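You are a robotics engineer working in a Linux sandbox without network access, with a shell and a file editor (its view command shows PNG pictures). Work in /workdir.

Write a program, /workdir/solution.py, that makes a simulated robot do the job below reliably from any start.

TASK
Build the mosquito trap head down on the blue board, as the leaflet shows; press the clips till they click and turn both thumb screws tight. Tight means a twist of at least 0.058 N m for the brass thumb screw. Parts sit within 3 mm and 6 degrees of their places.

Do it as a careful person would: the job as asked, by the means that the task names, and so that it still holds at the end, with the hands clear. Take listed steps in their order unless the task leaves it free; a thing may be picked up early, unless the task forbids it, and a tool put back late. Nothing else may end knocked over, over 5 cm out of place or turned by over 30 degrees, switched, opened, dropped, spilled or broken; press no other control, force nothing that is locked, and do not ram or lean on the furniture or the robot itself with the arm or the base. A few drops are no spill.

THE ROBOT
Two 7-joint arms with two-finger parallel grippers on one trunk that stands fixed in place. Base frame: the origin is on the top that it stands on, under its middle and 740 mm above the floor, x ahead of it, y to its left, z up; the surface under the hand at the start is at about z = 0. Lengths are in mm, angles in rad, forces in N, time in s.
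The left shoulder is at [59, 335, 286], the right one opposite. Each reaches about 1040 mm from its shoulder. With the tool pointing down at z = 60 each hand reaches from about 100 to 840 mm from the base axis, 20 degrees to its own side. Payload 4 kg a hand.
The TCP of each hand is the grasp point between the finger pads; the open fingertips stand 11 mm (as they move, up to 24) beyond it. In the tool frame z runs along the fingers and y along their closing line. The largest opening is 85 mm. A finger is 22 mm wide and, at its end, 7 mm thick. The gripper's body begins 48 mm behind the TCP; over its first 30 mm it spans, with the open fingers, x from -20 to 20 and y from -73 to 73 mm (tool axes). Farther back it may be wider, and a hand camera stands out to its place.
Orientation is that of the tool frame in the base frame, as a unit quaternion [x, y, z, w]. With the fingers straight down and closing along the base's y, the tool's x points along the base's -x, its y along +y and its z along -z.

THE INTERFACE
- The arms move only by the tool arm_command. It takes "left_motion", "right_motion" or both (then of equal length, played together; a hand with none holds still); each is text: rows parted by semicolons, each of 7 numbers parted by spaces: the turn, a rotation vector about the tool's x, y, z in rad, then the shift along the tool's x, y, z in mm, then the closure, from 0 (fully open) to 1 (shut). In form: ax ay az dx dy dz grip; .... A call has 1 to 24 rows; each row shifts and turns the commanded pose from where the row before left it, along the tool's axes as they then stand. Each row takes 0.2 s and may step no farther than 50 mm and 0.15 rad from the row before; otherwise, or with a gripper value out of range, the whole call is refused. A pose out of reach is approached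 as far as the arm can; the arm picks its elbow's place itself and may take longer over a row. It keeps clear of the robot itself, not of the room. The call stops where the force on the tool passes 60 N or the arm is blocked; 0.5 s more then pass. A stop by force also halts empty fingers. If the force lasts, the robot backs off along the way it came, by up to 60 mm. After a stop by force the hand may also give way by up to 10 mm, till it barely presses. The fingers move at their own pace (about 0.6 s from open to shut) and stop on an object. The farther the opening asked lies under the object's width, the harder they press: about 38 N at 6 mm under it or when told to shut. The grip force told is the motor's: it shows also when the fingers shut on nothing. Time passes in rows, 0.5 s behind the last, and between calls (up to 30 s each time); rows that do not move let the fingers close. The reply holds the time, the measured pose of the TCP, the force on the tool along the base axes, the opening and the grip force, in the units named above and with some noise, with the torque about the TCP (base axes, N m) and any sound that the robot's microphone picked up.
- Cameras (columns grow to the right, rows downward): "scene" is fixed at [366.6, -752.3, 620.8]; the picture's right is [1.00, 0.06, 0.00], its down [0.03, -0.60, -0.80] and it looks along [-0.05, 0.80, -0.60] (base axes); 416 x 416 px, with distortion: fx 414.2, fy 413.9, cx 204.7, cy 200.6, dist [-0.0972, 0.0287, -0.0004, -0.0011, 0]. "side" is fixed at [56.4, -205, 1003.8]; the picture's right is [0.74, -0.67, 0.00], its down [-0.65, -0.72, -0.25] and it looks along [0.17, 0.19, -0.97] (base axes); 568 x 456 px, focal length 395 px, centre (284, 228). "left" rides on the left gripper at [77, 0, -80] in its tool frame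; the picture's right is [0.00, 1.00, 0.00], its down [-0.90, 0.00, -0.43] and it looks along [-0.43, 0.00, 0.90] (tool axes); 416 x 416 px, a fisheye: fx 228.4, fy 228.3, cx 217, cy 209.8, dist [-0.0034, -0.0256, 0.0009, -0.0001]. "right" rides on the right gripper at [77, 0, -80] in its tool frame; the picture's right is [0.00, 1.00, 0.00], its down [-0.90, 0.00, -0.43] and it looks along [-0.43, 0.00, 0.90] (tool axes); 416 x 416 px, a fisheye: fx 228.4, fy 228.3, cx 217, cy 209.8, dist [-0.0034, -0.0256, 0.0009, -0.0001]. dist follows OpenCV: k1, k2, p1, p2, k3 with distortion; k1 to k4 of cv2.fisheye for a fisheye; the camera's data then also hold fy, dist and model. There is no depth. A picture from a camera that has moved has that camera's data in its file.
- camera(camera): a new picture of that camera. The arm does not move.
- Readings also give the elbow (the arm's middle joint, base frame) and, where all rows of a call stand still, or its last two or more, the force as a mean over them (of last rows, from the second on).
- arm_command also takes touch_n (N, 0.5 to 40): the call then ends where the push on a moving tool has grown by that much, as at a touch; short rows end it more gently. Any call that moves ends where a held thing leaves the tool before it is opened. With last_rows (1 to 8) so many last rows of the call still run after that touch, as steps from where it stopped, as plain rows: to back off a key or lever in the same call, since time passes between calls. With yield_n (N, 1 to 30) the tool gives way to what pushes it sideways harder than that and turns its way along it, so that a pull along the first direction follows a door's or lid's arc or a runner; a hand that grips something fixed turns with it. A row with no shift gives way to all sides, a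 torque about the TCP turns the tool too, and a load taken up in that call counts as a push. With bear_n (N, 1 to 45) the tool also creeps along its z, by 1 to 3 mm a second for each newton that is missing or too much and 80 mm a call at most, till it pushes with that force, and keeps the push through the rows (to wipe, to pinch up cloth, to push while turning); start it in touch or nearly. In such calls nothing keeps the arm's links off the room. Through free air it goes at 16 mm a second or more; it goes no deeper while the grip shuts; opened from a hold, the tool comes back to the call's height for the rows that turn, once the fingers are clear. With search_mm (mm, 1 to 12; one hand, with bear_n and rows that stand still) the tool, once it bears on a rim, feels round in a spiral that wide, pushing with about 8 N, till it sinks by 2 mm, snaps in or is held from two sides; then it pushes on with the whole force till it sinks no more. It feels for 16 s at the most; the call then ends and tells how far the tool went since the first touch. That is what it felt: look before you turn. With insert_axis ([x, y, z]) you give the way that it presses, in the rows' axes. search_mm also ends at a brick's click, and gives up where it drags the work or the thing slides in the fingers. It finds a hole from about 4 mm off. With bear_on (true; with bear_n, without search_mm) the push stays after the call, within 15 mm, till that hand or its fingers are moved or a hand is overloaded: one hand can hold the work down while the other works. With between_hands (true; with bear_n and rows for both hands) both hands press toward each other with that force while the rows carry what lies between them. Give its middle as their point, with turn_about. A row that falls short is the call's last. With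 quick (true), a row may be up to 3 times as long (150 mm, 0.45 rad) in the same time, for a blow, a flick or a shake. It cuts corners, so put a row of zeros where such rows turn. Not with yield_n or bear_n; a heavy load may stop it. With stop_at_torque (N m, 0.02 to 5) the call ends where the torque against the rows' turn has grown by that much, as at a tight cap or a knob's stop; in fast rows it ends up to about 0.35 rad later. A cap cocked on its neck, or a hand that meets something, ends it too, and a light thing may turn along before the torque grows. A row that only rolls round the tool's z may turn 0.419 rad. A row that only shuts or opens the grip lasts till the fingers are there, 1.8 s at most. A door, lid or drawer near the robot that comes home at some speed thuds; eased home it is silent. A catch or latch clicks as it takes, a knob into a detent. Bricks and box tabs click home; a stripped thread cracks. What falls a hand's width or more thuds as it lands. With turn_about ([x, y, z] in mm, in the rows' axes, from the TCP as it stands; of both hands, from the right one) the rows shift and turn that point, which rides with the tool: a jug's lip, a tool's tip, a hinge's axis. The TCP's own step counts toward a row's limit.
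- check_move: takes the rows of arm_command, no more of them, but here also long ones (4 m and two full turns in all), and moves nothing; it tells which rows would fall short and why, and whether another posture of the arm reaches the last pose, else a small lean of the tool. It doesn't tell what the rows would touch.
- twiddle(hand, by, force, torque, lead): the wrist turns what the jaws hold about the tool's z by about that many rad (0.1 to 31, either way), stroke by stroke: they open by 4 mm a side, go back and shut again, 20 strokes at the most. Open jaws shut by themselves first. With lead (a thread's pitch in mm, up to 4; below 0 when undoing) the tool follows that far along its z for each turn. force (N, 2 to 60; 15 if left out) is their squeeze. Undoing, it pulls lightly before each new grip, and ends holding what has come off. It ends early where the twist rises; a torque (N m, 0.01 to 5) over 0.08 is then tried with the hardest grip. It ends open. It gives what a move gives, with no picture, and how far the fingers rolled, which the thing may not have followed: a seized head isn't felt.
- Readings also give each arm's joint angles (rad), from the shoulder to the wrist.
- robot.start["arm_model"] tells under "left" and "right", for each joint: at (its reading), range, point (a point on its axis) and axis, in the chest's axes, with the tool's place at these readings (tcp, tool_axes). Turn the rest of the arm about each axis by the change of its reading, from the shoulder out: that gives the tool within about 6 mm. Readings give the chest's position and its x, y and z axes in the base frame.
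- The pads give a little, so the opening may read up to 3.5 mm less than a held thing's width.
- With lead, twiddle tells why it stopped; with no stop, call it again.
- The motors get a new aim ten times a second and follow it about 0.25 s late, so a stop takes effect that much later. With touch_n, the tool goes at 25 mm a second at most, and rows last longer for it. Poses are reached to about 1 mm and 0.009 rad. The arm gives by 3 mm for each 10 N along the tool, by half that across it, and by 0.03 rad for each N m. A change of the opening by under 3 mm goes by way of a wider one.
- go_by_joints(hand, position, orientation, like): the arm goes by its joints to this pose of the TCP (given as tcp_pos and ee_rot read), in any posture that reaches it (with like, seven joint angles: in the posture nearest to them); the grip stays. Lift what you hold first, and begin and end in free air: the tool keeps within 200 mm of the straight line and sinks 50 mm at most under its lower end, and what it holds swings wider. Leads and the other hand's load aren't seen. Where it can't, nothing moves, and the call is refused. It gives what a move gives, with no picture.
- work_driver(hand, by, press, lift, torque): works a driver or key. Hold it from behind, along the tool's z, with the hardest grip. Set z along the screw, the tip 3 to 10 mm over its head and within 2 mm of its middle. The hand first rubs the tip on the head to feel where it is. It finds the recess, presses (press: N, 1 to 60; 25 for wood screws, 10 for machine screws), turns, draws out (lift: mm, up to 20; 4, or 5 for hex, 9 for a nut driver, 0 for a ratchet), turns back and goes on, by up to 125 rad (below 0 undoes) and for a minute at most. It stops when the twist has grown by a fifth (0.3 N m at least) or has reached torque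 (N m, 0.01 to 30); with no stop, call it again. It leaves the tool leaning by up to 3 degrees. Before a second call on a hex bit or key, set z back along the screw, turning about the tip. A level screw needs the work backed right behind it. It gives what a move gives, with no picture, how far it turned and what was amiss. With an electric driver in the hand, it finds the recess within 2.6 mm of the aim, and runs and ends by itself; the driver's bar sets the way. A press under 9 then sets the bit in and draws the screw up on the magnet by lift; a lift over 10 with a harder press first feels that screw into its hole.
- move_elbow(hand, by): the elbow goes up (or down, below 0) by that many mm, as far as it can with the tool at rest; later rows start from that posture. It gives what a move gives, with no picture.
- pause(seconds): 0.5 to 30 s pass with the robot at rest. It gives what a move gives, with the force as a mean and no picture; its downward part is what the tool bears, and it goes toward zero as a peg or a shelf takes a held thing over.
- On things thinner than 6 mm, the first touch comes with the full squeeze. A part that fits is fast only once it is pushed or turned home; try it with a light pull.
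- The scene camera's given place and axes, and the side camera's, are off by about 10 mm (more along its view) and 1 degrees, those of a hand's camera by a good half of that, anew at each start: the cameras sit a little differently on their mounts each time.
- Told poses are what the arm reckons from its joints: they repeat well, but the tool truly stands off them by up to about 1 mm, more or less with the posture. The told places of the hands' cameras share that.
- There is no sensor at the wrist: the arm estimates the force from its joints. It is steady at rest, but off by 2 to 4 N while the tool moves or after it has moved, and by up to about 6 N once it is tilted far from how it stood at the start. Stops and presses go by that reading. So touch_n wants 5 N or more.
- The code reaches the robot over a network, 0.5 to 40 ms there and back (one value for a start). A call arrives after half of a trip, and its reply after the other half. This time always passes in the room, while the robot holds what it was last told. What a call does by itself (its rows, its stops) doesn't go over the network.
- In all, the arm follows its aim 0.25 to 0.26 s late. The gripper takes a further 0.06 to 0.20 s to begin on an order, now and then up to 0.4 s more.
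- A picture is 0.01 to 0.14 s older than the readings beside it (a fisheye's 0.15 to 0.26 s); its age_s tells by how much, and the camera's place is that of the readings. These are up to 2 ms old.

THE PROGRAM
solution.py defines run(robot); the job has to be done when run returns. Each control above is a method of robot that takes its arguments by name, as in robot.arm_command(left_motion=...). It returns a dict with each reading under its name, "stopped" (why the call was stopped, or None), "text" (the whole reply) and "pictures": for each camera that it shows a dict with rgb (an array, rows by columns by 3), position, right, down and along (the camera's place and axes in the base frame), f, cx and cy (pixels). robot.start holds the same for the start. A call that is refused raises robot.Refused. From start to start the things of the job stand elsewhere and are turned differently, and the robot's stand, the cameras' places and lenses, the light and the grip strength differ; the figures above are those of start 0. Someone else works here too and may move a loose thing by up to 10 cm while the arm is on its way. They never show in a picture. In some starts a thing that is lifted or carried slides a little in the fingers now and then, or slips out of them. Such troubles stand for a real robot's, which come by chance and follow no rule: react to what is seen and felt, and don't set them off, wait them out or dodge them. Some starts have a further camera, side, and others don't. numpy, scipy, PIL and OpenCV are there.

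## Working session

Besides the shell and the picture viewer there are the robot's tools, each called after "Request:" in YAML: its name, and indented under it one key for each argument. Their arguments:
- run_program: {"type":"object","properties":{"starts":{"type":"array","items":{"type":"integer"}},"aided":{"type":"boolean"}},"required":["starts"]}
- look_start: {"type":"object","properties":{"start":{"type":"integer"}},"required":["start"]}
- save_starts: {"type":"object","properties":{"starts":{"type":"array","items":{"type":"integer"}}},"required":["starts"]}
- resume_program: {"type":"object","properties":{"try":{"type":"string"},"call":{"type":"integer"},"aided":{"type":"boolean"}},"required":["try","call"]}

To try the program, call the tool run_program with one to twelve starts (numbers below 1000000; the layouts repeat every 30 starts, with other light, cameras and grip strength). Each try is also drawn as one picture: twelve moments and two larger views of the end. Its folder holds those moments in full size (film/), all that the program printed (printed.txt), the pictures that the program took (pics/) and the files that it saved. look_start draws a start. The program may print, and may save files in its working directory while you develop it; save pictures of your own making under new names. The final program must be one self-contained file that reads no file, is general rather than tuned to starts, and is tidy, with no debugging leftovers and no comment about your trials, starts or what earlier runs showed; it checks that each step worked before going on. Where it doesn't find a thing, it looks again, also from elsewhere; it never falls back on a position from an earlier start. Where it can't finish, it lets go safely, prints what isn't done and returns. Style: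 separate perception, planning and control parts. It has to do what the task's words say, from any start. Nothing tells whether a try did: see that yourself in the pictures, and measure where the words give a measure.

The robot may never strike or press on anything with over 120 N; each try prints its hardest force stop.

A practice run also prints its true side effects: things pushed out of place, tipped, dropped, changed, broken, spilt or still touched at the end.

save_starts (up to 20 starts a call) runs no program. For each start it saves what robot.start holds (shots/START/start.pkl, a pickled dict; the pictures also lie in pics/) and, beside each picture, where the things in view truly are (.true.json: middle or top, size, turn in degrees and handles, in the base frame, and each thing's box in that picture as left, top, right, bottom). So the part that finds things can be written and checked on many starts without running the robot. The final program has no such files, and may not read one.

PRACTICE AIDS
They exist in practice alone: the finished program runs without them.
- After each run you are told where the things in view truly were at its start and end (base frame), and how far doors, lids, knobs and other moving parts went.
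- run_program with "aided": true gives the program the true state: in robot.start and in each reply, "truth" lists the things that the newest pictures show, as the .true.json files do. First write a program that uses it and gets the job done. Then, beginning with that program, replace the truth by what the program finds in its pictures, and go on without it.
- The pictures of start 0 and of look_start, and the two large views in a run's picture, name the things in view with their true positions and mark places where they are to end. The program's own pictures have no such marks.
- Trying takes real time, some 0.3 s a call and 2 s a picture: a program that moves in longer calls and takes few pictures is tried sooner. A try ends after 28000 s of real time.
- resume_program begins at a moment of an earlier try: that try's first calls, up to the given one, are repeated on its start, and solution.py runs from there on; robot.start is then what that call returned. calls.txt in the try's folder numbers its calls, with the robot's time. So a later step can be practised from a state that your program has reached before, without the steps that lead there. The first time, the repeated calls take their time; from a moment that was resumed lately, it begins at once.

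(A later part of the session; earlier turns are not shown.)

```bash
cd /workdir; cat src/a_geometry.py src/b_models.py
```

```text
"""Builds the mosquito trap head down on the blue board.

The file has four parts: the models of the trap and the gripper, perception (finding and
measuring the models in the hand cameras' pictures), planning (grasps and routes) and control
(the arms and the steps of the job). Lengths are in mm; poses are 4 x 4 matrices.
"""
import re
from contextlib import suppress
from copy import copy
from dataclasses import dataclass, replace
from functools import cached_property
from itertools import islice, product
from operator import itemgetter

import cv2
import numpy as np
from scipy.spatial.transform import Rotation


# ======================================================================================
# Geometry
# ======================================================================================

def pose(x=0.0, y=0.0, z=0.0, yaw=0.0, pitch=0.0, roll=0.0):
    """A pose from a place and turns (degrees) about z, then y, then x."""
    matrix = np.eye(4)
    matrix[:3, :3] = Rotation.from_euler("ZYX", [yaw, pitch, roll], degrees=True).as_matrix()
    matrix[:3, 3] = x, y, z
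    return matrix


def nudge(steps):
    """The poses of small steps, each a shift and a rotation vector in degrees."""
    steps = np.asarray(steps, float)
    matrices = np.tile(np.eye(4), (*steps.shape[:-1], 1, 1))
    matrices[..., :3, :3] = Rotation.from_rotvec(np.radians(steps[..., 3:])).as_matrix()
    matrices[..., :3, 3] = steps[..., :3]
    return matrices


def apply(matrix, points):
    return np.asarray(points, float) @ matrix[:3, :3].T + matrix[:3, 3]


def unit(vectors):
    return vectors / (np.linalg.norm(vectors, axis=-1, keepdims=True) + 1e-9)


def yaw_of(matrix):
    return np.degrees(np.arctan2(matrix[..., 1, 0], matrix[..., 0, 0]))


def tilt_of(matrix):
    return np.degrees(np.arccos(np.clip(matrix[2, 2], -1, 1)))


def wrap(angle, period=360):
    return (angle + period / 2) % period - period / 2


inverse = np.linalg.inv


def round_(radius):
    return radius, radius, radius


def outside(section, points):
    """Signed distance of points in the plane from a rounded rectangle."""
    section = np.asarray(section)
    over = np.abs(points) - section[..., :2] + section[..., 2:]
    return (np.linalg.norm(np.maximum(over, 0), axis=-1) + np.minimum(over.max(-1), 0)
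            - section[..., 2])


def contour(section, spacing, turn=30):
    """Points round a rounded rectangle and their outward normals."""
    hx, hy, radius = section
    points, normals = [], []
    count = max(round(90 / turn), round(radius * np.pi / 2 / spacing))
    for k, (depth, width) in enumerate([(hx, hy), (hy, hx)] * 2):
        out = np.array([np.cos(k * np.pi / 2), np.sin(k * np.pi / 2)])
        along = np.array([-out[1], out[0]])
        flat = round(2 * (width - radius) / spacing)
        for share in (np.arange(flat) + 0.5) / max(flat, 1) * 2 - 1:
            points.append(out * depth + along * share * (width - radius))
            normals.append(out)
        for angle in (np.arange(count) + 0.5) / count * np.pi / 2:
            normal = out * np.cos(angle) + along * np.sin(angle)
            points.append(out * (depth - radius) + along * (width - radius) + normal * radius)
            normals.append(normal)
    return np.array(points), np.array(normals)


def lifted(points, z):
    return np.column_stack([points, np.full(len(points), z)])


@dataclass(frozen=True)
class Solid:
    """An upright prism on a rounded rectangle, which may be hollow or narrow upward."""
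    section: tuple                      # half length, half width, corner radius
    heights: tuple
    paint: str = ""
    at: tuple = (0.0, 0.0)
    bore: tuple = None                  # the section of a hole right through it
    top: tuple = None                   # the section at its top, where that differs
    domed: bool = False
    edges: str = "top bottom side"      # those that show in pictures

    def level(self, section, share):
        """The section, or the bore, at a share of the height."""
        change = np.subtract(self.top or self.section, self.section)
        return section + change * np.asarray(share)[..., None] ** (3 if self.domed else 1)

    def ends(self):
        return np.vstack([lifted(contour(self.level(self.section, share), 25, 45)[0] + self.at, z)
                          for share, z in enumerate(self.heights)])

    def rims(self, spacing):
        rims = []
        for share, name in enumerate(("bottom", "top")):
            for section in (self.section, self.bore):
                if section and name in self.edges:
                    points, normals = contour(self.level(section, share), spacing,
                                              30 if section[2] > 1 else 360)
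                    rims.append(np.hstack([lifted(points + self.at, self.heights[share]),
                                           lifted(normals[:, ::-1] * [-1, 1], 0)]))
        return rims

    def sides(self, spacing):
        low, high = self.heights
        count = max(1, round((high - low) / spacing)) if "side" in self.edges else 0
        sides = []
        for share in (np.arange(count) + 0.5) / max(count, 1):
            points, normals = contour(self.level(self.section, share), np.inf, 7)
            above = contour(self.level(self.section, share + 0.01), np.inf, 7)[0]
            slope = ((points - above) * normals).sum(1) / (0.01 * (high - low))
            sides.append(np.hstack([lifted(points + self.at, low + share * (high - low)),
                                    unit(lifted(normals, slope))]))
        return sides

    def spots(self, spacing):
        low, high = self.heights
        spots = []
        for share, scale in ((0, 0.45), (0, 0.8), (0.5, 1), (1, 0.8), (1, 0.45)):
            points = contour(self.level(self.section, share), 3 * spacing, 45)[0] * scale
            if self.bore and scale < 1:
                points = points[outside(self.bore, points) > 2]
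            if scale < 1 or high - low > 5:
                spots.append(lifted(points + self.at, low + share * (high - low)))
        if self.bore:
            spots.append(lifted(contour(self.level(self.bore, 0.6), 3 * spacing, 45)[0] + self.at,
                                low + 0.6 * (high - low)))
        return np.vstack(spots)

    def distance(self, points, hollow):
        low, high = self.heights
        flat, z = points[:, :2] - self.at, points[:, 2]
        shares = np.clip((z - low) / (high - low), 0, 1)
        sideways = outside(self.level(self.section, shares), flat)
        if self.bore:
            within = -outside(self.level(self.bore, shares), flat)
            sideways = np.where(hollow, np.maximum(sideways, within), sideways)
        return np.maximum(sideways, np.maximum(low - z, z - high))

    def hides(self, points, eye):
        low, high = self.heights
        middle = np.array([*self.at, (low + high) / 2])
        half = np.array([*self.section[:2], (high - low) / 2]) - 0.1
        rays = eye - points + 1e-9
        ends = (middle - half - points) / rays, (middle + half - points) / rays
        enter, leave = np.maximum(np.minimum(*ends).max(1), 0), np.maximum(*ends).min(1)
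        met = enter < leave
        if met.any():
            along = np.linspace(enter[met], leave[met], 7, axis=1)[..., None]
            path = points[met, None] + along * rays[met, None] - middle
            shares = path[..., 2] / (high - low) + 0.5
            hit = outside(self.level(self.section, shares), path[..., :2]).min(1) < -0.3
            if self.bore:
                hit &= outside(self.level(self.bore, shares), path[..., :2]).max(1) > 0.3
            met[met] = hit
        return met


class Shape:
    """A rigid thing: its solids with their poses, and samples of its rims, sides and faces.

    Rims are points with tangents, sides points with normals, spots points with a paint.
    """

    def __init__(self, *solids, lines=(), spacing=4.0):
        self.solids = [(solid, np.eye(4)) for solid in solids]
        rims, sides, spots, paints = [np.zeros((0, 6))], [np.zeros((0, 6))], [np.zeros((0, 3))], []
        for line in lines:
            for start, end in zip(line, line[1:]):
                shares = np.linspace(0.2, 0.8, 3 + int(np.linalg.norm(end - start) / spacing))
                rims += [[*(start + share * (end - start)), *unit(end - start)] for share in shares]
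        for solid in solids:
            rims += solid.rims(spacing)
            sides += solid.sides(spacing)
            if solid.paint:
                spots.append(solid.spots(spacing))
                paints += [solid.paint] * len(spots[-1])
        self.rims, self.sides, self.spots = map(np.vstack, (rims, sides, spots))
        self.paints = np.array(paints, str)

    @classmethod
    def joined(cls, *things):
        """One shape made of several, each given with its pose."""
        whole = cls()
        for shape, where in things:
            whole.solids += [(solid, where @ own) for solid, own in shape.solids]
            for name in ("rims", "sides"):
                points, vectors = np.hsplit(getattr(shape, name), 2)
                placed = np.hstack([apply(where, points), vectors @ where[:3, :3].T])
                setattr(whole, name, np.vstack([getattr(whole, name), placed]))
            whole.spots = np.vstack([whole.spots, apply(where, shape.spots)])
            whole.paints = np.concatenate([whole.paints, shape.paints])
        return whole

    @cached_property
    def hull(self):
        """Points round the ends of all its solids."""
        return np.vstack([apply(where, solid.ends()) for solid, where in self.solids])

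    def hides(self, points, eye):
        """Which of the points the shape hides from the eye (all in the shape's frame)."""
        hidden = np.zeros(len(points), bool)
        for solid, where in self.solids:
            turn, origin = where[:3, :3], where[:3, 3]
            hidden[~hidden] = solid.hides((points[~hidden] - origin) @ turn, (eye - origin) @ turn)
        return hidden

    def distance(self, points, hollow=True):
        """How far the points lie outside the shape; for each its holes count as open or filled."""
        return np.min([solid.distance((points - where[:3, 3]) @ where[:3, :3], hollow)
                       for solid, where in self.solids], axis=0)

    def edges(self, eye):
        """Points on the rims and on the outline seen from the eye, with their tangents."""
        sight = unit(eye - self.sides[:, :3])
        grazed = np.abs((sight * self.sides[:, 3:]).sum(1)) < 0.061
        tangents = unit(np.cross(self.sides[grazed, 3:], sight[grazed]))
        return (np.vstack([self.rims[:, :3], self.sides[grazed, :3]]),
                np.vstack([self.rims[:, 3:], tangents]))


# ======================================================================================
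# The trap's parts and the gripper
# ======================================================================================

SQUARE = (55, 55, 18)
SQUARE_BORE = (52.5, 52.5, 15.5)
SCREW_HOLES = ((-41, -41), (41, 41))
STUDS = ((-37, -37), (-37, 37), (37, -37), (37, 37))
SOCKETS = ((0, -46), (0, 46))

HEAD = Shape(
    Solid(SQUARE, (0, 4), edges=""),
    Solid(SQUARE, (4, 24), bore=round_(31.6), edges=""),
    Solid(round_(36.8), (23, 24), bore=round_(31.6), edges="top"),
    Solid(SQUARE, (24, 28.7), "white", bore=round_(36.8), edges="top"),
    *[Solid((25, 4, 1), (28.7, 39), at=at, top=(23, 3.5, 1), edges="top") for at in SOCKETS])
CELL_AXIS = pose(y=0.5, z=9, roll=90)
CELL = Shape.joined((Shape(
    Solid(round_(9), (-17, 10.7), edges="bottom side"),
    Solid(round_(9), (10.7, 16.6), "red"), spacing=2.5), CELL_AXIS))
DISC = Shape(
    Solid(round_(36), (0, 1.7), "green", bore=round_(22), edges=""),
    Solid(round_(36), (0, 1.7), edges="top"),
    Solid(round_(19.2), (1.7, 6.7), bore=round_(16.3), edges="top"),
    Solid(round_(10.6), (1.7, 20), edges="top"))
DOME = Shape(
    Solid(round_(22), (0, 11.7), "purple", edges="bottom side"),
    Solid(round_(22), (11.7, 21.4), "purple", top=round_(19.1), domed=True, edges="top side"),
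    Solid(round_(19.1), (21.4, 26), "purple", top=round_(6), edges=""), spacing=2.5)
POST = Shape(
    Solid((30, 7, 3), (0, 36), "white", bore=(27.2, 4.3, 0.5), top=(24, 7, 3)), spacing=3)
HOUSING = Shape(
    Solid(SQUARE, (8, 12.2), "white", edges="bottom"),
    Solid(SQUARE, (12.2, 38), "white", bore=SQUARE_BORE, edges="top side"),
    Solid(round_(24), (12, 12.2), edges="top"),
    *[Solid(round_(6), (12.2, 37), at=at, bore=round_(2.5), edges="top") for at in SCREW_HOLES],
    *[Solid((27, 4, 1), (0, 8), at=at, edges="") for at in SOCKETS])
FAN = Shape(
    Solid((25, 25, 3), (0, 15), "black", bore=round_(23.7)),
    Solid(round_(9), (0, 15), "black", edges="top"), spacing=3)
COVER = Shape(
    Solid((52, 52, 15), (4, 10), edges=""),
    Solid(SQUARE, (10, 12.4), "white", edges="top"),
    Solid(round_(27.3), (12.4, 37.5), top=round_(15), edges="bottom side"),
    Solid(round_(15), (37.5, 55.7), "white", edges="top side"),
    *[Solid(round_(2.5), (12, 12.4), at=at, edges="top") for at in SCREW_HOLES])
SCREW = Shape(
    Solid(round_(2), (0, 10.2), edges="bottom side"),
    Solid(round_(5.1), (10.2, 13), edges="bottom side"),
    Solid(round_(3.6), (13, 21), "brass", edges="side"),
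    Solid(round_(6.9), (21, 34), "brass"), spacing=2)
CAGE = Shape(Solid(SQUARE, (0, 58), "grey", bore=SQUARE_BORE))
PLATE = Shape(
    Solid((52, 52, 15), (0, 5), edges=""),
    Solid(SQUARE, (5, 8), "white", edges="top"),
    Solid(round_(17.8), (8, 18.4), "white"),
    *[Solid(round_(2.3), (8, 12.8), at=at, edges="top side") for at in STUDS])
FOOT = Shape(
    Solid(round_(7.9), (0, 11.5), "black"),
    Solid(round_(7.9), (11.5, 13), "black", top=round_(6), edges=""), spacing=2)

WALL_PINCHES = ((0, -53.75, 0), (0, 53.75, 0), (-53.75, 0, 90), (53.75, 0, 90))
ROUND_PINCHES = tuple((0, 0, yaw) for yaw in range(0, 180, 15))


@dataclass(frozen=True)
class Toppled:
    """How a part lies, and is gripped, when it has fallen over."""
    yaw: float                  # the tool's turn on it
    width: float                # between the pads
    depth: float                # from its axis to the side on which it lies
    low: float                  # the least height on it that the pads may reach


@dataclass(frozen=True, eq=False)
class Part:
    """A kind of part. Its frame is upright as in the trap, with the origin under its middle."""
    name: str
    shape: Shape
    size: tuple                 # half length, half width and height
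    period: int                 # the least turn about z after which it is the same; 0 if round
    width: float = 0.0          # between the pads
    tip: float = 0.0            # height of the fingertips on it
    pinches: tuple = ROUND_PINCHES      # where the pads meet, and the tool's turn there
    count: int = 1
    raised: float = 0.0         # height over the board at which its holder keeps it
    entry: float = 16.0         # height over its seat from which it goes straight down
    gap: float = 2.5            # height over its seat at which it is let go
    slack: float = 2.5          # how far short of that it may stop and yet have gone in
    spare: float = 14.0         # how far the fingers open to let it go
    clips: int = 1              # how many clicks it takes to fit it
    button: tuple = None        # where it is pressed
    force: float = 12.0         # the most that it is pressed with
    toppled: Toppled = None

    @property
    def rests(self):
        """Its poses on a level surface: upright and, if it topples, upside down and on its side."""
        rests = [pose(z=self.raised)]
        if self.toppled:
            lying = pose(z=-self.size[2] / 2, yaw=-self.toppled.yaw)
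            rests += [pose(z=self.size[2], roll=180), pose(z=self.toppled.depth, pitch=-90) @ lying]
        return rests

    def alike(self, where):
        """All poses in which it looks as it does in this one."""
        return [where @ pose(yaw=yaw) for yaw in range(0, 360, self.period or 15)]


PARTS = {part.name: part for part in (
    Part("head", HEAD, (55, 55, 39), 180),
    Part("cell", CELL, (9, 17, 18), 360, 18, 6, ((0, 0, 90),), entry=25, gap=5, spare=8,
         button=(0, 0, 18), force=15),
    Part("disc", DISC, (36, 36, 20), 0, 22, 9, button=(0, 0, 20.2)),
    Part("dome", DOME, (22, 22, 26), 0, 44, 10, entry=28, button=(0, 0, 26)),
    Part("post", POST, (30, 7, 36), 180, 14, 23, ((0, 0, 0),), count=2, button=(0, 0, 36),
         force=10, toppled=Toppled(90, 55, 7, 11)),
    Part("housing", HOUSING, (55, 55, 38), 180, 2.5, 24, WALL_PINCHES, entry=20,
         button=(0, 0, 12.2)),
    Part("fan", FAN, (25, 25, 15), 90, 50, 5, ((0, 0, 0), (0, 0, 90)), entry=35, spare=8,
         clips=0, button=(0, 0, 15)),
    Part("cover", COVER, (55, 55, 56), 180, 30, 42, raised=2, gap=3, clips=0, button=(0, 0, 56)),
    Part("screw", SCREW, (7, 7, 34), 0, 14, 23, count=2, raised=2, entry=19, gap=4, slack=4.5,
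         clips=0, button=(0, 0, 34), toppled=Toppled(0, 14, 6.9, 12)),
    Part("cage", CAGE, (55, 55, 58), 90, 2.5, 44, WALL_PINCHES, button=(0, -53.75, 58), force=11),
    Part("plate", PLATE, (55, 55, 19), 90, 36, 10.5, button=(0, 0, 19), force=14),
    Part("foot", FOOT, (8, 8, 13), 0, 16, 3.5, count=4, gap=3, button=(0, 0, 13), force=7,
         toppled=Toppled(0, 16, 7.9, -1.5)))}

# The leaflet's order, with each part's seat in the frame of the head.
SEATS = [(PARTS[name], pose(*at, z)) for name, z, places in (
    ("cell", 4.0, [(0, 0)]), ("disc", 24.1, [(0, 0)]), ("dome", 26.7, [(0, 0)]), ("post", 28.8, SOCKETS),
    ("housing", 57.0, [(0, 0)]), ("fan", 69.2, [(0, 0)]), ("cover", 85.2, [(0, 0)]),
    ("screw", 88.0, SCREW_HOLES), ("cage", 97.8, [(0, 0)]), ("plate", 151.6, [(0, 0)]),
    ("foot", 159.6, STUDS)) for at in places]
PLUS_MARKS = np.array([(-13, -25.5, 4), (0, -25.5, 4), (13, -25.5, 4)])     # red, in the head's well
THREAD_PITCH, THREAD_TURNS = 0.8, 6

BOARD_TOP = 12.0
HOLDER_TOP = BOARD_TOP + 9      # of the wooden strips that hold some of the parts
PAD = 11.0                      # half the width of a finger
CAMERA_IN_TOOL = pose(77, 0, -80, pitch=-25.41) @ pose(yaw=90)


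def fingertip(opening):
    """How far the fingertips stand beyond the TCP."""
    return np.sqrt(57.15 ** 2 - (opening / 2 - 4.9) ** 2) - 32.7


def gripper_body(opening):
    """The gripper's bulk in the tool frame."""
    tip, gap = fingertip(opening), opening / 2
    solids = [Solid((13, 30, 0), (-100, -49), edges="")]
    for side in (-1, 1):
        solids += [Solid((half_x, (outer - inner) / 2, 0), heights, at=(0, side * (inner + outer) / 2), edges="")
                   for half_x, inner, outer, heights in (
                       (11.5, gap - 0.5, gap + 7.5, (tip - 38, tip - 1)),
                       (8, gap + 6, gap + 16, (tip - 38, tip - 10)),
                       (20, 0.75 * gap + 4, 75, (-70, tip - 42)))]
    return Shape(*solids)


def gripper_probes(opening):
    """Points all over the gripper and its camera, to test its clearance."""
    tip, gap = fingertip(opening), opening / 2
    blocks = (((-11, -5, 0, 5, 11), (gap, gap + 7), tip - np.arange(0, 38, 6)),
              ((-7, 0, 7), (gap + 14,), tip - np.arange(13, 38, 8)),
              ((-20, -7, 7, 20), np.arange(0, 74, 12), (-48, -70)),
              ((50, 75, 100), (0, 22), (-68, -95)),
              ((-45, 0, 45), (0, 45), (-100, -160, -220)))
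    return np.array([(x, side * y, z) for xs, ys, zs in blocks
                     for x in xs for y in ys for z in zs for side in (-1, 1)], float)


def gripper_outline(opening):
    """The outline of the finger pads and of the palm, as the hand's camera sees it."""
    pad = np.array([(11, 6.5, -11.2), (11, 6.5, -3.2), (11, -0.9, -3.2), (-11, 0.2, 1.6),
                    (-11, -0.1, -37), (-11, 2.4, -37)]) + (0, opening / 2, fingertip(opening))
    palm = np.array([(12.7, 0, -51.8), (12.7, 7.5, -49.7), (12.7, 14.5, -49.7)])[:3 if opening > 55 else 2]
    return Shape(lines=[line * (1, side, 1) for line in (pad, palm) for side in (-1, 1)])
```

```bash
cd /workdir; cat src/d_planning.py src/e_control.py; cat dev/wrap.py
```

```text
# ======================================================================================
# Planning
# ======================================================================================

DOWN = pose(pitch=180)          # the tool pointing down, closing along y, its camera behind
ZENITH = np.array([0, 0, 1e6])
WRIST = np.array([0, 0, -310.0, 1])     # in the tool frame
WRIST_RANGE = (285, 715)        # from the shoulder
UPPER_ARM, FOREARM = 420.0, 315.0
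APPROACH = 45.0                 # height over a grasp from which the part is looked at
SPARES = ((16, 0), (6, 3.5))    # how much wider than the part the fingers may come down, and its cost
STATION_GAP = 2.0               # height over the board at which a part is let go
STATION_COST = 2.0              # of setting a part down and gripping it anew
AWKWARD = 7.0                   # the cost of a grasp from which a station is considered


@dataclass
class Grasp:
    """A way to hold a part, and where it is to be brought so."""
    side: int               # 1 for the left arm, -1 for the right
    tool: np.ndarray        # the tool in the part's frame
    pinch: np.ndarray       # the point between the pads, in the part's frame
    width: float            # between the pads
    opening: float          # of the fingers as they come down
    goal: np.ndarray        # the part in the head's frame, as it is let go
    staged: bool = False    # whether the goal is only a station on the way to the seat


def angles_of(tools):
    """Tool poses as their places and their yaws, leans and rolls from pointing down."""
    turns = tools @ DOWN
    leans = -np.degrees(np.arcsin(np.clip(turns[..., 2, 0], -1, 1)))
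    rolls = np.degrees(np.arctan2(turns[..., 2, 1], turns[..., 2, 2]))
    return np.concatenate([tools[..., :3, 3], np.stack([yaw_of(turns), leans, rolls], -1)], -1)


def tool_of(angles):
    return pose(*angles) @ DOWN


def line_between(start, goal, pace, turn):
    """Places and angles from one tool pose to another, which never pass the wrist's limit."""
    ends = angles_of(np.array([start, goal]))
    change = np.abs(ends[1] - ends[0])
    return np.linspace(*ends, 2 + int(max(np.hypot(*change[:2]) / pace, change[3:].max() / turn)))


def upright_holds(part):
    """The tool poses in a part's frame by which it is held from above, with their pinch points."""
    for x, y, yaw in part.pinches:
        for turn in (0, 180):
            for lean in (0, 10, -10, 15, -15, 20, -20, 30, -30):
                # A leaning pad is shifted so that its lower corner stays at the same height.
                corner = np.sign(lean) * PAD * (1 - abs(lean) / 50), 0, part.tip - abs(lean) / 25
                yield (pose(x, y, yaw=yaw + turn) @ pose(*corner, pitch=lean)
                       @ pose(-PAD * np.sign(lean), 0, fingertip(part.width)) @ DOWN,
                       np.array([x, y, part.tip + 5]))


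def slanting_holds(part):
    """The holds of a fallen part. The pads clear the ground before and after a quarter turn."""
    toppled, height = part.toppled, part.size[2]
    for spin in part.alike(pose(yaw=toppled.yaw)):
        for turn in (0, 180):
            for slant in (30, 45, 60, 75, 90, 135, 150):
                across, along = PAD * np.abs([np.cos(np.radians(slant)), np.sin(np.radians(slant))])
                middle = ((across - toppled.depth + 1.5, 0, toppled.low + along) if slant <= 90 else
                          (across - toppled.depth - 1, 0, height - 1.5 - along))
                yield (spin @ pose(*middle, pitch=slant) @ pose(z=fingertip(toppled.width), yaw=turn)
                       @ DOWN, np.array([0, 0, min(part.tip + 5, middle[2] + 5)]))


def fingertips(tool, opening):
    """The gripper's lowest points."""
    points = apply(tool, gripper_probes(opening))
    return points[points[:, 2] < points[:, 2].min() + 8]


def by_side(rated):
    """Rated grasps without their costs; those of the best one's arm come first."""
    return sorted((grasp for _, grasp in rated), key=lambda grasp: grasp.side != rated[0][1].side)


class Planner:
    """Chooses grasps, viewpoints and routes that are in reach and keep clear of things."""

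    def __init__(self, shoulders, scene):
        self.shoulders, self.scene = shoulders, scene
        self.shunned = []       # tool poses at which a hand was blocked with the present part

    def side_of(self, point):
        """The arm that is nearer to a point."""
        return min(self.shoulders, key=lambda side: abs(self.shoulders[side][1] - point[1]))

    def effort(self, side, tools):
        """How awkward tool poses are for an arm; infinite for those out of reach."""
        wrist = (tools @ WRIST)[..., :3] - self.shoulders[side]
        stretch = np.linalg.norm(wrist, axis=-1)
        yaw, lean, roll = np.moveaxis(angles_of(tools)[..., 3:], -1, 0)
        # Where the upper arm would have to stand upright, the arm swings into another posture.
        within = ((np.linalg.norm(wrist - (0, 0, UPPER_ARM), axis=-1) > FOREARM + 50)
                  & (WRIST_RANGE[0] <= stretch) & (stretch <= WRIST_RANGE[1])
                  & (-92 <= side * yaw) & (side * yaw <= 172) & (abs(lean) < 66) & (abs(roll) < 25))
        cost = (np.abs(yaw) / 120 + np.maximum(0, -side * yaw - 30) / 20 + np.abs(lean) / 30
                + np.abs(roll) / 10 + np.maximum(0, stretch - 540) / 150)
        for blocked in self.shunned:
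            near = np.linalg.norm(tools[..., :3, 3] - blocked[:3, 3], axis=-1) < 100
            cost += 4 * (near & (np.linalg.norm(tools[..., :3, :3] - blocked[:3, :3], axis=(-2, -1)) < 0.5))
        return np.where(within, cost, np.inf)

    def ground(self, points):
        """The height of the board or table under the points; beyond the board the leaflet rises."""
        low, high = self.scene.board
        on_board = ((points[:, :2] > low - 25) & (points[:, :2] < high + 25)).all(1)
        return BOARD_TOP * on_board + 1.5 * np.maximum(0, points[:, 0] - high[0] - 20)

    def crowding(self, tool, openings, others, floor, margin=2):
        """The cost of coming down to a pose and moving the fingers there; infinite for a clash."""
        probes = gripper_probes(openings[0])
        points = np.vstack([apply(pose(z=rise) @ tool, probes) for rise in (0, 20)])
        on_finger = np.tile(probes[:, 2] > -40, 2)      # only the fingers may reach into the trap
        clearance = (points[:, 2] - np.minimum(self.ground(points), floor)).min()
        clearance = min(clearance, (points[:, 2] - self.ground(points))[points[:, 2] > 25].min())
        for other in others:
            if np.linalg.norm(points[:, :2] - other.middle[:2], axis=1).min() < 90:
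                shape, back = other.part.shape, inverse(other.pose)
                gaps = shape.distance(apply(back, points), on_finger & (other is self.scene.trap))
                beneath = shape.hides(apply(back, points[gaps > -2] + (0, 0, 3)), apply(back, ZENITH))
                clearance = -np.inf if beneath.sum() > 2 else min(clearance, gaps.min())
        return np.inf if clearance < -2 else max(0, margin - clearance) + 4 * self.snags(tool, openings)

    def snags(self, tool, openings):
        """Whether the fingertips would meet a holder."""
        apart = np.vstack([fingertips(tool, each) for each in openings])[:, None] - self.scene.holders
        return ((np.hypot(apart[..., 0], apart[..., 1]) < 4) & (apart[..., 2] < 0)).any()

    def ways(self, thing, seat):
        """Grasps that bring a thing to its seat or, where that is awkward, first to a station."""
        part, others = thing.part, self.scene.others(thing)
        goals = part.alike(pose(z=part.gap) @ seat)
        direct = self.grasps(thing, goals, others)
        yield from by_side([each for each in direct if each[0] < AWKWARD])
        rated = [each for each in direct if each[0] >= AWKWARD]
        for onward, station in self.stations(thing, goals, others)[:12]:
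            stages = part.alike(inverse(self.scene.trap.pose) @ pose(z=STATION_GAP) @ station.pose)
            rated += [(STATION_COST + max(cost, onward), replace(grasp, staged=True))
                      for cost, grasp in self.grasps(thing, stages, others, 2)]
        yield from by_side(sorted(rated, key=itemgetter(0))[:12])

    def grasps(self, thing, goals, others, most=8):
        """Ways to bring a thing to any of the goals, each with its cost, the best first."""
        part, slanting = thing.part, thing.part.toppled and not thing.upright
        tools, pinches = map(np.array, zip(*(slanting_holds if slanting else upright_holds)(part)))
        width = part.toppled.width if slanting else part.width
        picks, places = thing.pose @ tools, self.scene.trap.pose @ np.array(goals)[:, None] @ tools
        twists = np.abs(angles_of(places)[..., 3] - angles_of(picks)[:, 3])
        sides = list(self.shoulders)
        costs = np.array([self.effort(side, picks) + np.maximum(0, -side * picks[:, 1, 3]) / 50
                          + self.effort(side, places) + twists / 100 for side in sides])
        floor = min(BOARD_TOP, thing.hull()[:, 2].min())
        rated, at_pick = [], {}
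        for index in np.argsort(costs, axis=None)[:60 * most]:
            arm, goal, hold = np.unravel_index(index, costs.shape)
            cost = costs[arm, goal, hold]
            if cost >= (rated[most - 1][0] if len(rated) >= most else np.inf):
                break
            if hold not in at_pick:
                at_pick[hold] = min((extra + self.crowding(picks[hold], (width + spare, width), others, floor),
                                     width + spare) for spare, extra in SPARES)
            cost, opening = cost + at_pick[hold][0], at_pick[hold][1]
            if np.isfinite(cost):
                cost += self.crowding(places[goal, hold], (width + part.spare,), others, BOARD_TOP)
            if np.isfinite(cost):
                grasp = Grasp(sides[arm], tools[hold], pinches[hold], width, opening, goals[goal])
                rated.append((cost, grasp))
                rated.sort(key=itemgetter(0))
        return rated[:most]

    def stations(self, thing, goals, others):
        """Poses on free spots of the board from which a thing could go to a goal, with that cost."""
        low, high = self.scene.board
        spots = lattice(low + 40, high - 60, BOARD_TOP, 20)
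        marks = np.vstack([self.scene.holders, *[other.hull() for other in others]])
        room = np.array([np.linalg.norm(marks[:, :2] - spot[:2], axis=1).min() for spot in spots])
        worth = np.minimum(room, 90) - np.linalg.norm(spots - thing.middle, axis=1) / 12
        worth[room < np.hypot(*thing.part.size[:2]) + 25] = -np.inf
        rest, rated = thing.part.rests[0 if thing.upright else -1], []
        for _ in range(5):
            if np.isfinite(worth.max()):
                spot = spots[worth.argmax()]
                worth[np.linalg.norm(spots - spot, axis=1) < 80] = -np.inf
                for yaw in range(0, 360, 30):
                    station = Thing(thing.part, pose(*spot, yaw) @ rest)
                    rated += [(cost, station) for cost, _ in self.grasps(station, goals, others, 1)]
        return sorted(rated, key=itemgetter(0))

    def berth(self, side):
        """Where a hand waits."""
        x, y = self.scene.board.mean(0)
        return tool_of([x + 70, y + 300 * side, 260, 0, 0, 0])

    def over(self, side, point, height, yaw=0.0):
        """The least leaning tool pose in reach that points at a point from some height."""
        tools = np.array([pose(*point, pitch=lean) @ tool_of([0, 0, height, yaw, 0, 0])
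                          for lean in (0, 10, 20, 30, -10, -20, -30)])
        return tools[np.isfinite(self.effort(side, tools)).argmax()]

    def viewpoint(self, side, point, height, yaw=0.0):
        """Like over, but high enough to clear whatever stands near."""
        for rise in range(0, 240, 30):
            tool = self.over(side, point, height + rise, yaw)
            if self.crowding(pose(z=-25) @ tool, (85,), self.scene.others(), 0, margin=12) == 0:
                break
        return tool

    def lookouts(self, near):
        """Points of the board over which to look for a thing, the nearest first."""
        low, high = self.scene.board
        places = [low + (high - low) * (x, y) for x in (0.25, 0.75) for y in (0.1, 0.37, 0.63, 0.9)]
        places.sort(key=lambda place: np.linalg.norm(place - near[:2]))
        return lifted([np.clip(near[:2], low + 40, high - 40), *places], BOARD_TOP)

    def vantages(self, side, thing, others):
        """Two tool poses from which the camera sees a thing closely, from different sides."""
        def drawback(tool):
            ends = np.array([thing.middle + (0, 0, 5), (tool @ CAMERA_IN_TOOL)[:3, 3]])
            return any(other.part.shape.hides(own[:1], own[1])[0]
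                       for other in others for own in [apply(inverse(other.pose), ends)]), tool[2, 3] // 30

        return sorted((self.viewpoint(side, thing.middle, 45 + max(thing.part.size), side * yaw)
                       for yaw in (0, 80, -70, 150)), key=drawback)[:2]

    def route(self, start, goal, probes, things):
        """Tool poses from one to another, just high enough to clear the things on the way."""
        line = line_between(start, goal, 25, 8)
        blocks = []
        for hull in (thing.hull() for thing in things):
            middle = hull[:, :2].mean(0)
            blocks.append((middle, np.linalg.norm(hull[:, :2] - middle, axis=1).max(), hull[:, 2].max()))
        heights = []
        for angles in line:
            points = apply(tool_of(angles), probes)
            floor = np.maximum(self.ground(points), BOARD_TOP + 18)
            for middle, radius, top in blocks:
                close = np.linalg.norm(points[:, :2] - middle, axis=1) < radius + 25
                floor[close] = np.maximum(floor[close], top)
            heights.append(angles[2] + max(0, (floor + 20 - points[:, 2]).max()))
        apart = np.abs(np.subtract.outer(range(len(line)), range(len(line))))
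        line[:, 2] = (np.array(heights) - 30 * np.maximum(apart - 1, 0)).max(1)
        return [tool_of(angles) for angles in line] + [goal]


# ======================================================================================
# Control: the arms
# ======================================================================================

STROKE = 4.1            # rad; as far as the wrist turns a screw with one grip
TIGHT_TWIST = 0.12      # N m; twice what counts as tight, and well short of stripping the thread


class Trouble(Exception):
    """A step went wrong."""


class Blocked(Trouble):
    """The hand could not get to where it was sent."""


class Arm:
    """One arm with its gripper and camera. Rows are relative, so it keeps track of its aim."""

    def __init__(self, robot, name, sounds):
        self.robot, self.name, self.sounds = robot, name, sounds
        self.side = 1 if name == "left" else -1
        self.shoulder = np.add(robot.start["chest position"], (59, 335 * self.side, 0))
        self.reading = robot.start
        self.aim = self.pose
        self.closure = max(0.0, 1 - self.opening / 85)
        self.mount = CAMERA_IN_TOOL
        self.posture = None
        self.load = None        # the thing in its fingers, with its pose in the tool frame

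    @property
    def pose(self):
        matrix = pose(*self.reading[f"{self.name}_tcp_pos"])
        matrix[:3, :3] = Rotation.from_quat(self.reading[f"{self.name}_ee_rot"]).as_matrix()
        return matrix

    @property
    def opening(self):
        return self.reading[f"{self.name}_grip_width"]

    @property
    def push(self):
        """The upward force on the tool."""
        return self.reading[f"{self.name}_contact_force"][2]

    def probes(self):
        """Points on the gripper and on its load, in the tool frame."""
        probes = gripper_probes(max(self.opening, 85 * (1 - self.closure)))
        return np.vstack([probes, self.load.hull()]) if self.load else probes

    def call(self, control, **arguments):
        try:
            reply = getattr(self.robot, control)(**arguments)
        except self.robot.Refused as refusal:
            self.aim = self.pose
            raise Trouble(f"{control} was refused: {refusal}") from refusal
        for line in re.findall("^heard.*", reply["text"], re.MULTILINE):
            self.sounds.extend(re.findall("snap|pop", line))
        if f"{self.name}_tcp_pos" in reply:
            self.reading = reply
        return reply

    def _motion(self, rows):
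        text = "; ".join(" ".join(f"{value:.5f}" for value in row) for row in rows)
        return {f"{self.name}_motion": text}

    def _rows(self, poses, pace, turn=0.14):
        rows, aim = [], self.aim
        for goal in poses:
            spin = Rotation.from_matrix(aim[:3, :3].T @ goal[:3, :3]).as_rotvec()
            shift = goal[:3, 3] - aim[:3, 3]
            count = int(np.ceil(max(np.linalg.norm(shift) / pace, np.linalg.norm(spin) / turn) - 1e-6))
            for k in range(count):
                axes = aim[:3, :3] @ Rotation.from_rotvec(spin * k / count).as_matrix()
                rows.append([*spin / count, *axes.T @ shift / count, self.closure])
            aim = goal
        return rows

    def _play(self, rows, **options):
        """Plays rows. Returns whether they ended at a touch that was asked for."""
        for first in range(0, len(rows), 24):
            reply = self.call("arm_command", **self._motion(rows[first:first + 24]), **options)
            ended = reply["stopped"] or "out of reach" in reply["text"]
            if ended:
                self.aim = self.pose
            if self.load and ("left the tool" in reply["text"]
                              or self.opening < 85 * (1 - self.closure) + 0.8):
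                self.load = None
                raise Trouble("it slipped out of the fingers")
            if ended and "as much as was asked" not in reply["text"]:
                raise Blocked(f"the {self.name} arm was stopped: {reply['stopped'] or 'out of reach'}")
            if ended:
                return True
        return False

    def move(self, *poses, pace=45.0, settle=0, **options):
        """Goes through poses at some mm a row, then stands still for some rows."""
        rows = self._rows(poses, pace) + [[0] * 6 + [self.closure]] * settle
        self.aim = poses[-1]
        touched = self._play(rows, **options)
        if settle and not touched:
            error = inverse(self.aim) @ self.pose
            spin = np.degrees(Rotation.from_matrix(error[:3, :3]).as_rotvec())
            self.aim = self.aim @ nudge([*0.4 * error[:3, 3], *0.5 * spin])
        return touched

    def rise(self, by, **options):
        return self.move(pose(z=by) @ self.aim, **options)

    def reaches(self, *poses):
        """Whether the arm can follow a short list of poses."""
        line = [tool_of(angles) for ends in zip((self.aim, *poses), poses)
                for angles in line_between(*ends, 1000, 50)[1:]]
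        return "short" not in self.call("check_move", **self._motion(self._rows(line, 1000, 2)))["text"]

    def open_to(self, width):
        self.load = None
        closure = float(np.clip(1 - width / 85, 0, 1))
        if abs(closure - self.closure) > 1e-3:
            self.closure = closure
            self.move(self.aim, settle=1)

    def grip(self, width, load):
        """Shuts the fingers on a thing, which has to stop them at its width."""
        self.open_to(width - 10)
        if not -min(3.6, 0.6 * width) < self.opening - width < 2.5:
            raise Trouble(f"the fingers shut to {self.opening} mm on it")
        self.load = load

    def raise_elbow(self):
        """Takes up the posture in which the elbow keeps over the board."""
        self.call("move_elbow", hand=self.name, by=100)
        self.posture = list(self.reading[f"{self.name}_joint angles"])

    def is_contorted(self):
        outward = self.side * (self.reading[f"{self.name}_elbow"][1] - self.shoulder[1])
        return outward > 125 or abs(self.reading[f"{self.name}_joint angles"][0]) > 2.2

    def straighten(self, tool):
        """Goes back into the good posture, at a pose in free air."""
        self.call("go_by_joints", hand=self.name, position=tool[:3, 3].tolist(), like=self.posture,
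                  orientation=Rotation.from_matrix(tool[:3, :3]).as_quat().tolist())
        self.aim = self.pose

    def view_of(self, picture):
        return View(picture, self.pose[:3, 3], self.opening, self.mount)

    def look(self):
        return self.view_of(self.call("camera", camera=self.name)["pictures"][self.name])

    def calibrate_camera(self):
        """Measures how the camera sits on the tool; over other ground if the outline is unclear."""
        for shift in (0, -60, -60):
            self.move(pose(x=shift / 2, y=shift * self.side) @ self.aim, settle=2)
            views = []
            for opening in (30, 58, 85):
                self.open_to(opening)
                views.append(self.look())
            mount, support = calibrate(views)
            if support > 0.6:
                self.mount = mount
                return
        raise Trouble(f"the {self.name} camera does not show its gripper")

    def press(self, most):
        """Sinks a millimetre at a time, till a clip is heard or the push reaches the limit."""
        rest, heard = self.push, len(self.sounds)
        for _ in range(18):
            self.rise(-1)
            if len(self.sounds) > heard or self.push - rest > most:
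                return

    def stroke(self, width, sink):
        """Grips lightly, turns clockwise as far as the wrist goes, opens and turns back."""
        light, self.closure = 1 - (width - 2.5) / 85, 1 - (width + 8) / 85
        self.aim = self.aim @ pose(z=sink)
        self._play([[0, 0, 0, 0, 0, sink, light]] + [[0, 0, STROKE / 10, 0, 0, 0, light]] * 10
                   + [[0] * 6 + [self.closure]] + [[0, 0, -STROKE / 10, 0, 0, 0, self.closure]] * 10)

    def twist_tight(self):
        """Turns what is between the fingers a little further. Returns whether it has come tight."""
        reply = self.call("twiddle", hand=self.name, by=3, force=15, torque=TIGHT_TWIST,
                          lead=THREAD_PITCH)
        self.aim, self.closure = self.pose, 1 - self.opening / 85
        if "hold nothing" in reply["text"]:
            raise Trouble("the screw is not between the fingers")
        return "rose to the torque" in reply["text"]




# ---- development logging
import json as _json, time as _time, traceback as _tb, sys as _sys, pickle as _pk, random as _rnd
def _log(*a):
    with open('log.txt', 'a') as f: f.write(' '.join(' '.join(map(str, a)).split()) + '\n')
def _p(T): return '(%.1f %.1f %.1f y%.1f t%.1f)' % (*T[:3, 3], yaw_of(T), tilt_of(T))
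def _names():
    f, out = _sys._getframe(2), []
    while f:
        if isinstance(f.f_locals.get('self'), Builder) and f.f_code.co_name != 'outer': out.append(f.f_code.co_name)
        f = f.f_back
    return out
_call = Arm.call
_count = [0]; _B = []
def _logged(self, control, **kw):
    try: r = _call(self, control, **kw)
    except Trouble as t: _log('!! REFUSED', control, t); raise
    who = ([n for n in _names() if n not in ('look_from', '_dropping')] or [''])[0]; _count[0] += 1
    known = ('clock', 'left_', 'right_', 'chest', 'left joints', 'right joints')
    extra = [l[:22] if 'as much as was asked' in l else l for l in r['text'].split('\n') if l and not l.startswith(known) and control != 'camera' and 'every row' not in l]
    if control == 'camera':
        T = r.get('truth'); T = T['things'] if isinstance(T, dict) else T
        sc = _B[0].scene
        known = dict(loose=[(t.part.name, t.pose) for t in sc.loose], trap=sc.trap and sc.trap.pose, n=len(sc.fitted), board=sc.board)
        with open('looks.txt', 'a') as f: f.write(_json.dumps(dict(tag=who, call=_count[0], cam=self.name, p=self.pose[:3, 3].tolist(), w=float(self.opening), mount=self.mount.tolist(), truth=T, known=known), default=lambda a: np.asarray(a).tolist()) + '\n')
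        _log('#%d' % _count[0], 'LOOK', who)
    elif control != 'check_move' or extra:
        a = angles_of(self.pose)
        _log('#%d %.1f' % (_count[0], self.reading['clock']), self.name[0], who, control if control != 'arm_command' else '', '(%.1f %.1f %.1f | %.0f %.0f %.0f)' % tuple(a), 'e', np.round((self.pose - self.aim)[:3, 3], 1), 'F', np.round(self.reading[self.name + '_contact_force'], 1), 'w', self.opening, 'el', int(self.reading[self.name + '_elbow'][1]), 'j', self.reading[self.name + '_joint angles'][0], self.reading[self.name + '_joint angles'][1], extra or '')
    return r
Arm.call = _logged
def _logfit(inner):
    def logged(view, shape, where, *a, **k):
        f = inner(view, shape, where, *a, **k); who = _sys._getframe(1).f_code.co_name
        if who == 'appraise': who = _sys._getframe(2).f_code.co_name
        if who in ('pick', 'check', 'in_fingers', 'place_trap', 'is_seated'):
            n = next((p.name for p in PARTS.values() if p.shape is shape), 'trap')
            if who == 'place_trap' and 'set_down' in _names(): who = 'beyond'
            _log('  FIT', who, n, _p(f.pose), 'd', np.round((f.pose - where)[:3, 3], 1), 's%.2f p0 n%d q%.2f' % (f.sureness, f.points, f.quality))
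        _last.append(f)
        return f
    return logged
_last = []
fit = _logfit(fit)
def _note(cls, name, after=None):
    inner = getattr(cls, name)
    def outer(self, *a, **k):
        if not _B: _B.append(self)
        t0 = _time.process_time(); _last.clear()
        if not after: _log('==', name, a[0].part.name, 'cpu %.0f' % t0)
        try: r = inner(self, *a, **k)
        except Trouble as t:
            if not getattr(t, 'told', 0): _log('!!', name, t); t.told = 1
            raise
        if after and after(self, r, *a): _log('--', name, after(self, r, *a), '%.1fs' % (_time.process_time() - t0))
        return r
    setattr(cls, name, outer)
_note(Builder, 'install')
_note(Builder, 'survey', lambda s, r: [np.round(s.scene.board).tolist(), len(s.scene.holders)] + [t.part.name + _p(t.pose) for t in s.scene.others()])
def _best(): return ' '.join('%s %.2f/%.2f;' % (_p(f.pose), f.sureness, f.quality) for f in sorted(_last, key=lambda f: -f.sureness)[:1])
_note(Scene, 'propose', lambda s, r, *a: _p(r) + ' %.2f' % max(f.sureness for f in _last if f.pose is r) if r is not None else 'none')
_note(Scene, 'examine', lambda s, r, v, t, *a: '%s %s' % (_p(t.pose) if r else 'REFUTED', _best()))
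_note(Builder, 'choose', lambda s, r, t, seat: 'side %d w%.0f %s pick %s place %s' % (r.side, r.width, 'STAGED' * r.staged, np.round(angles_of(t.pose @ r.tool)), np.round(angles_of(s.scene.trap.pose @ r.goal @ r.tool))))
for _n in ('hunt', 'approach', 'pick', 'set_down', 'put_back', 'click', 'screw_in', 'inspect', 'let_go'): _note(Builder, _n, lambda *a: None)

# ---- injected drops
_travel = Builder.travel; _drops = {}
def _dropping(self, goal, pace=45.0, arm=None):
    a = self.arm
    if a and a.load and _names()[0] == 'set_down' and len(self.scene.fitted) in _drops:
        share = _drops.pop(len(self.scene.fitted))
        route = self.planner.route(a.aim, goal, a.probes(), self.scene.others())
        k = max(1, round(share * len(route))); a.move(*route[:k], pace=pace)
        _log('!! INJECT drop', a.load.part.name, share, _p(a.pose @ a.load.pose))
        w = 1 - (a.opening + 8) / 85
        a.call('arm_command', **a._motion([[0] * 6 + [w]] * 2 + [[0] * 6 + [a.closure]] * 3)); a.move(a.aim, settle=1)
    return _travel(self, goal, pace, arm)
Builder.travel = _dropping
_run = run
def run(robot):
    rng = _rnd.Random(int(robot.start['pictures']['left']['rgb'].astype(int).sum()))
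    for k in rng.sample(INJECT[1], INJECT[0]): _drops[k] = rng.choice(INJECT[2])
    _log('drops', _drops)
    try: _run(robot)
    except Exception: _log(_tb.format_exc()); raise
```

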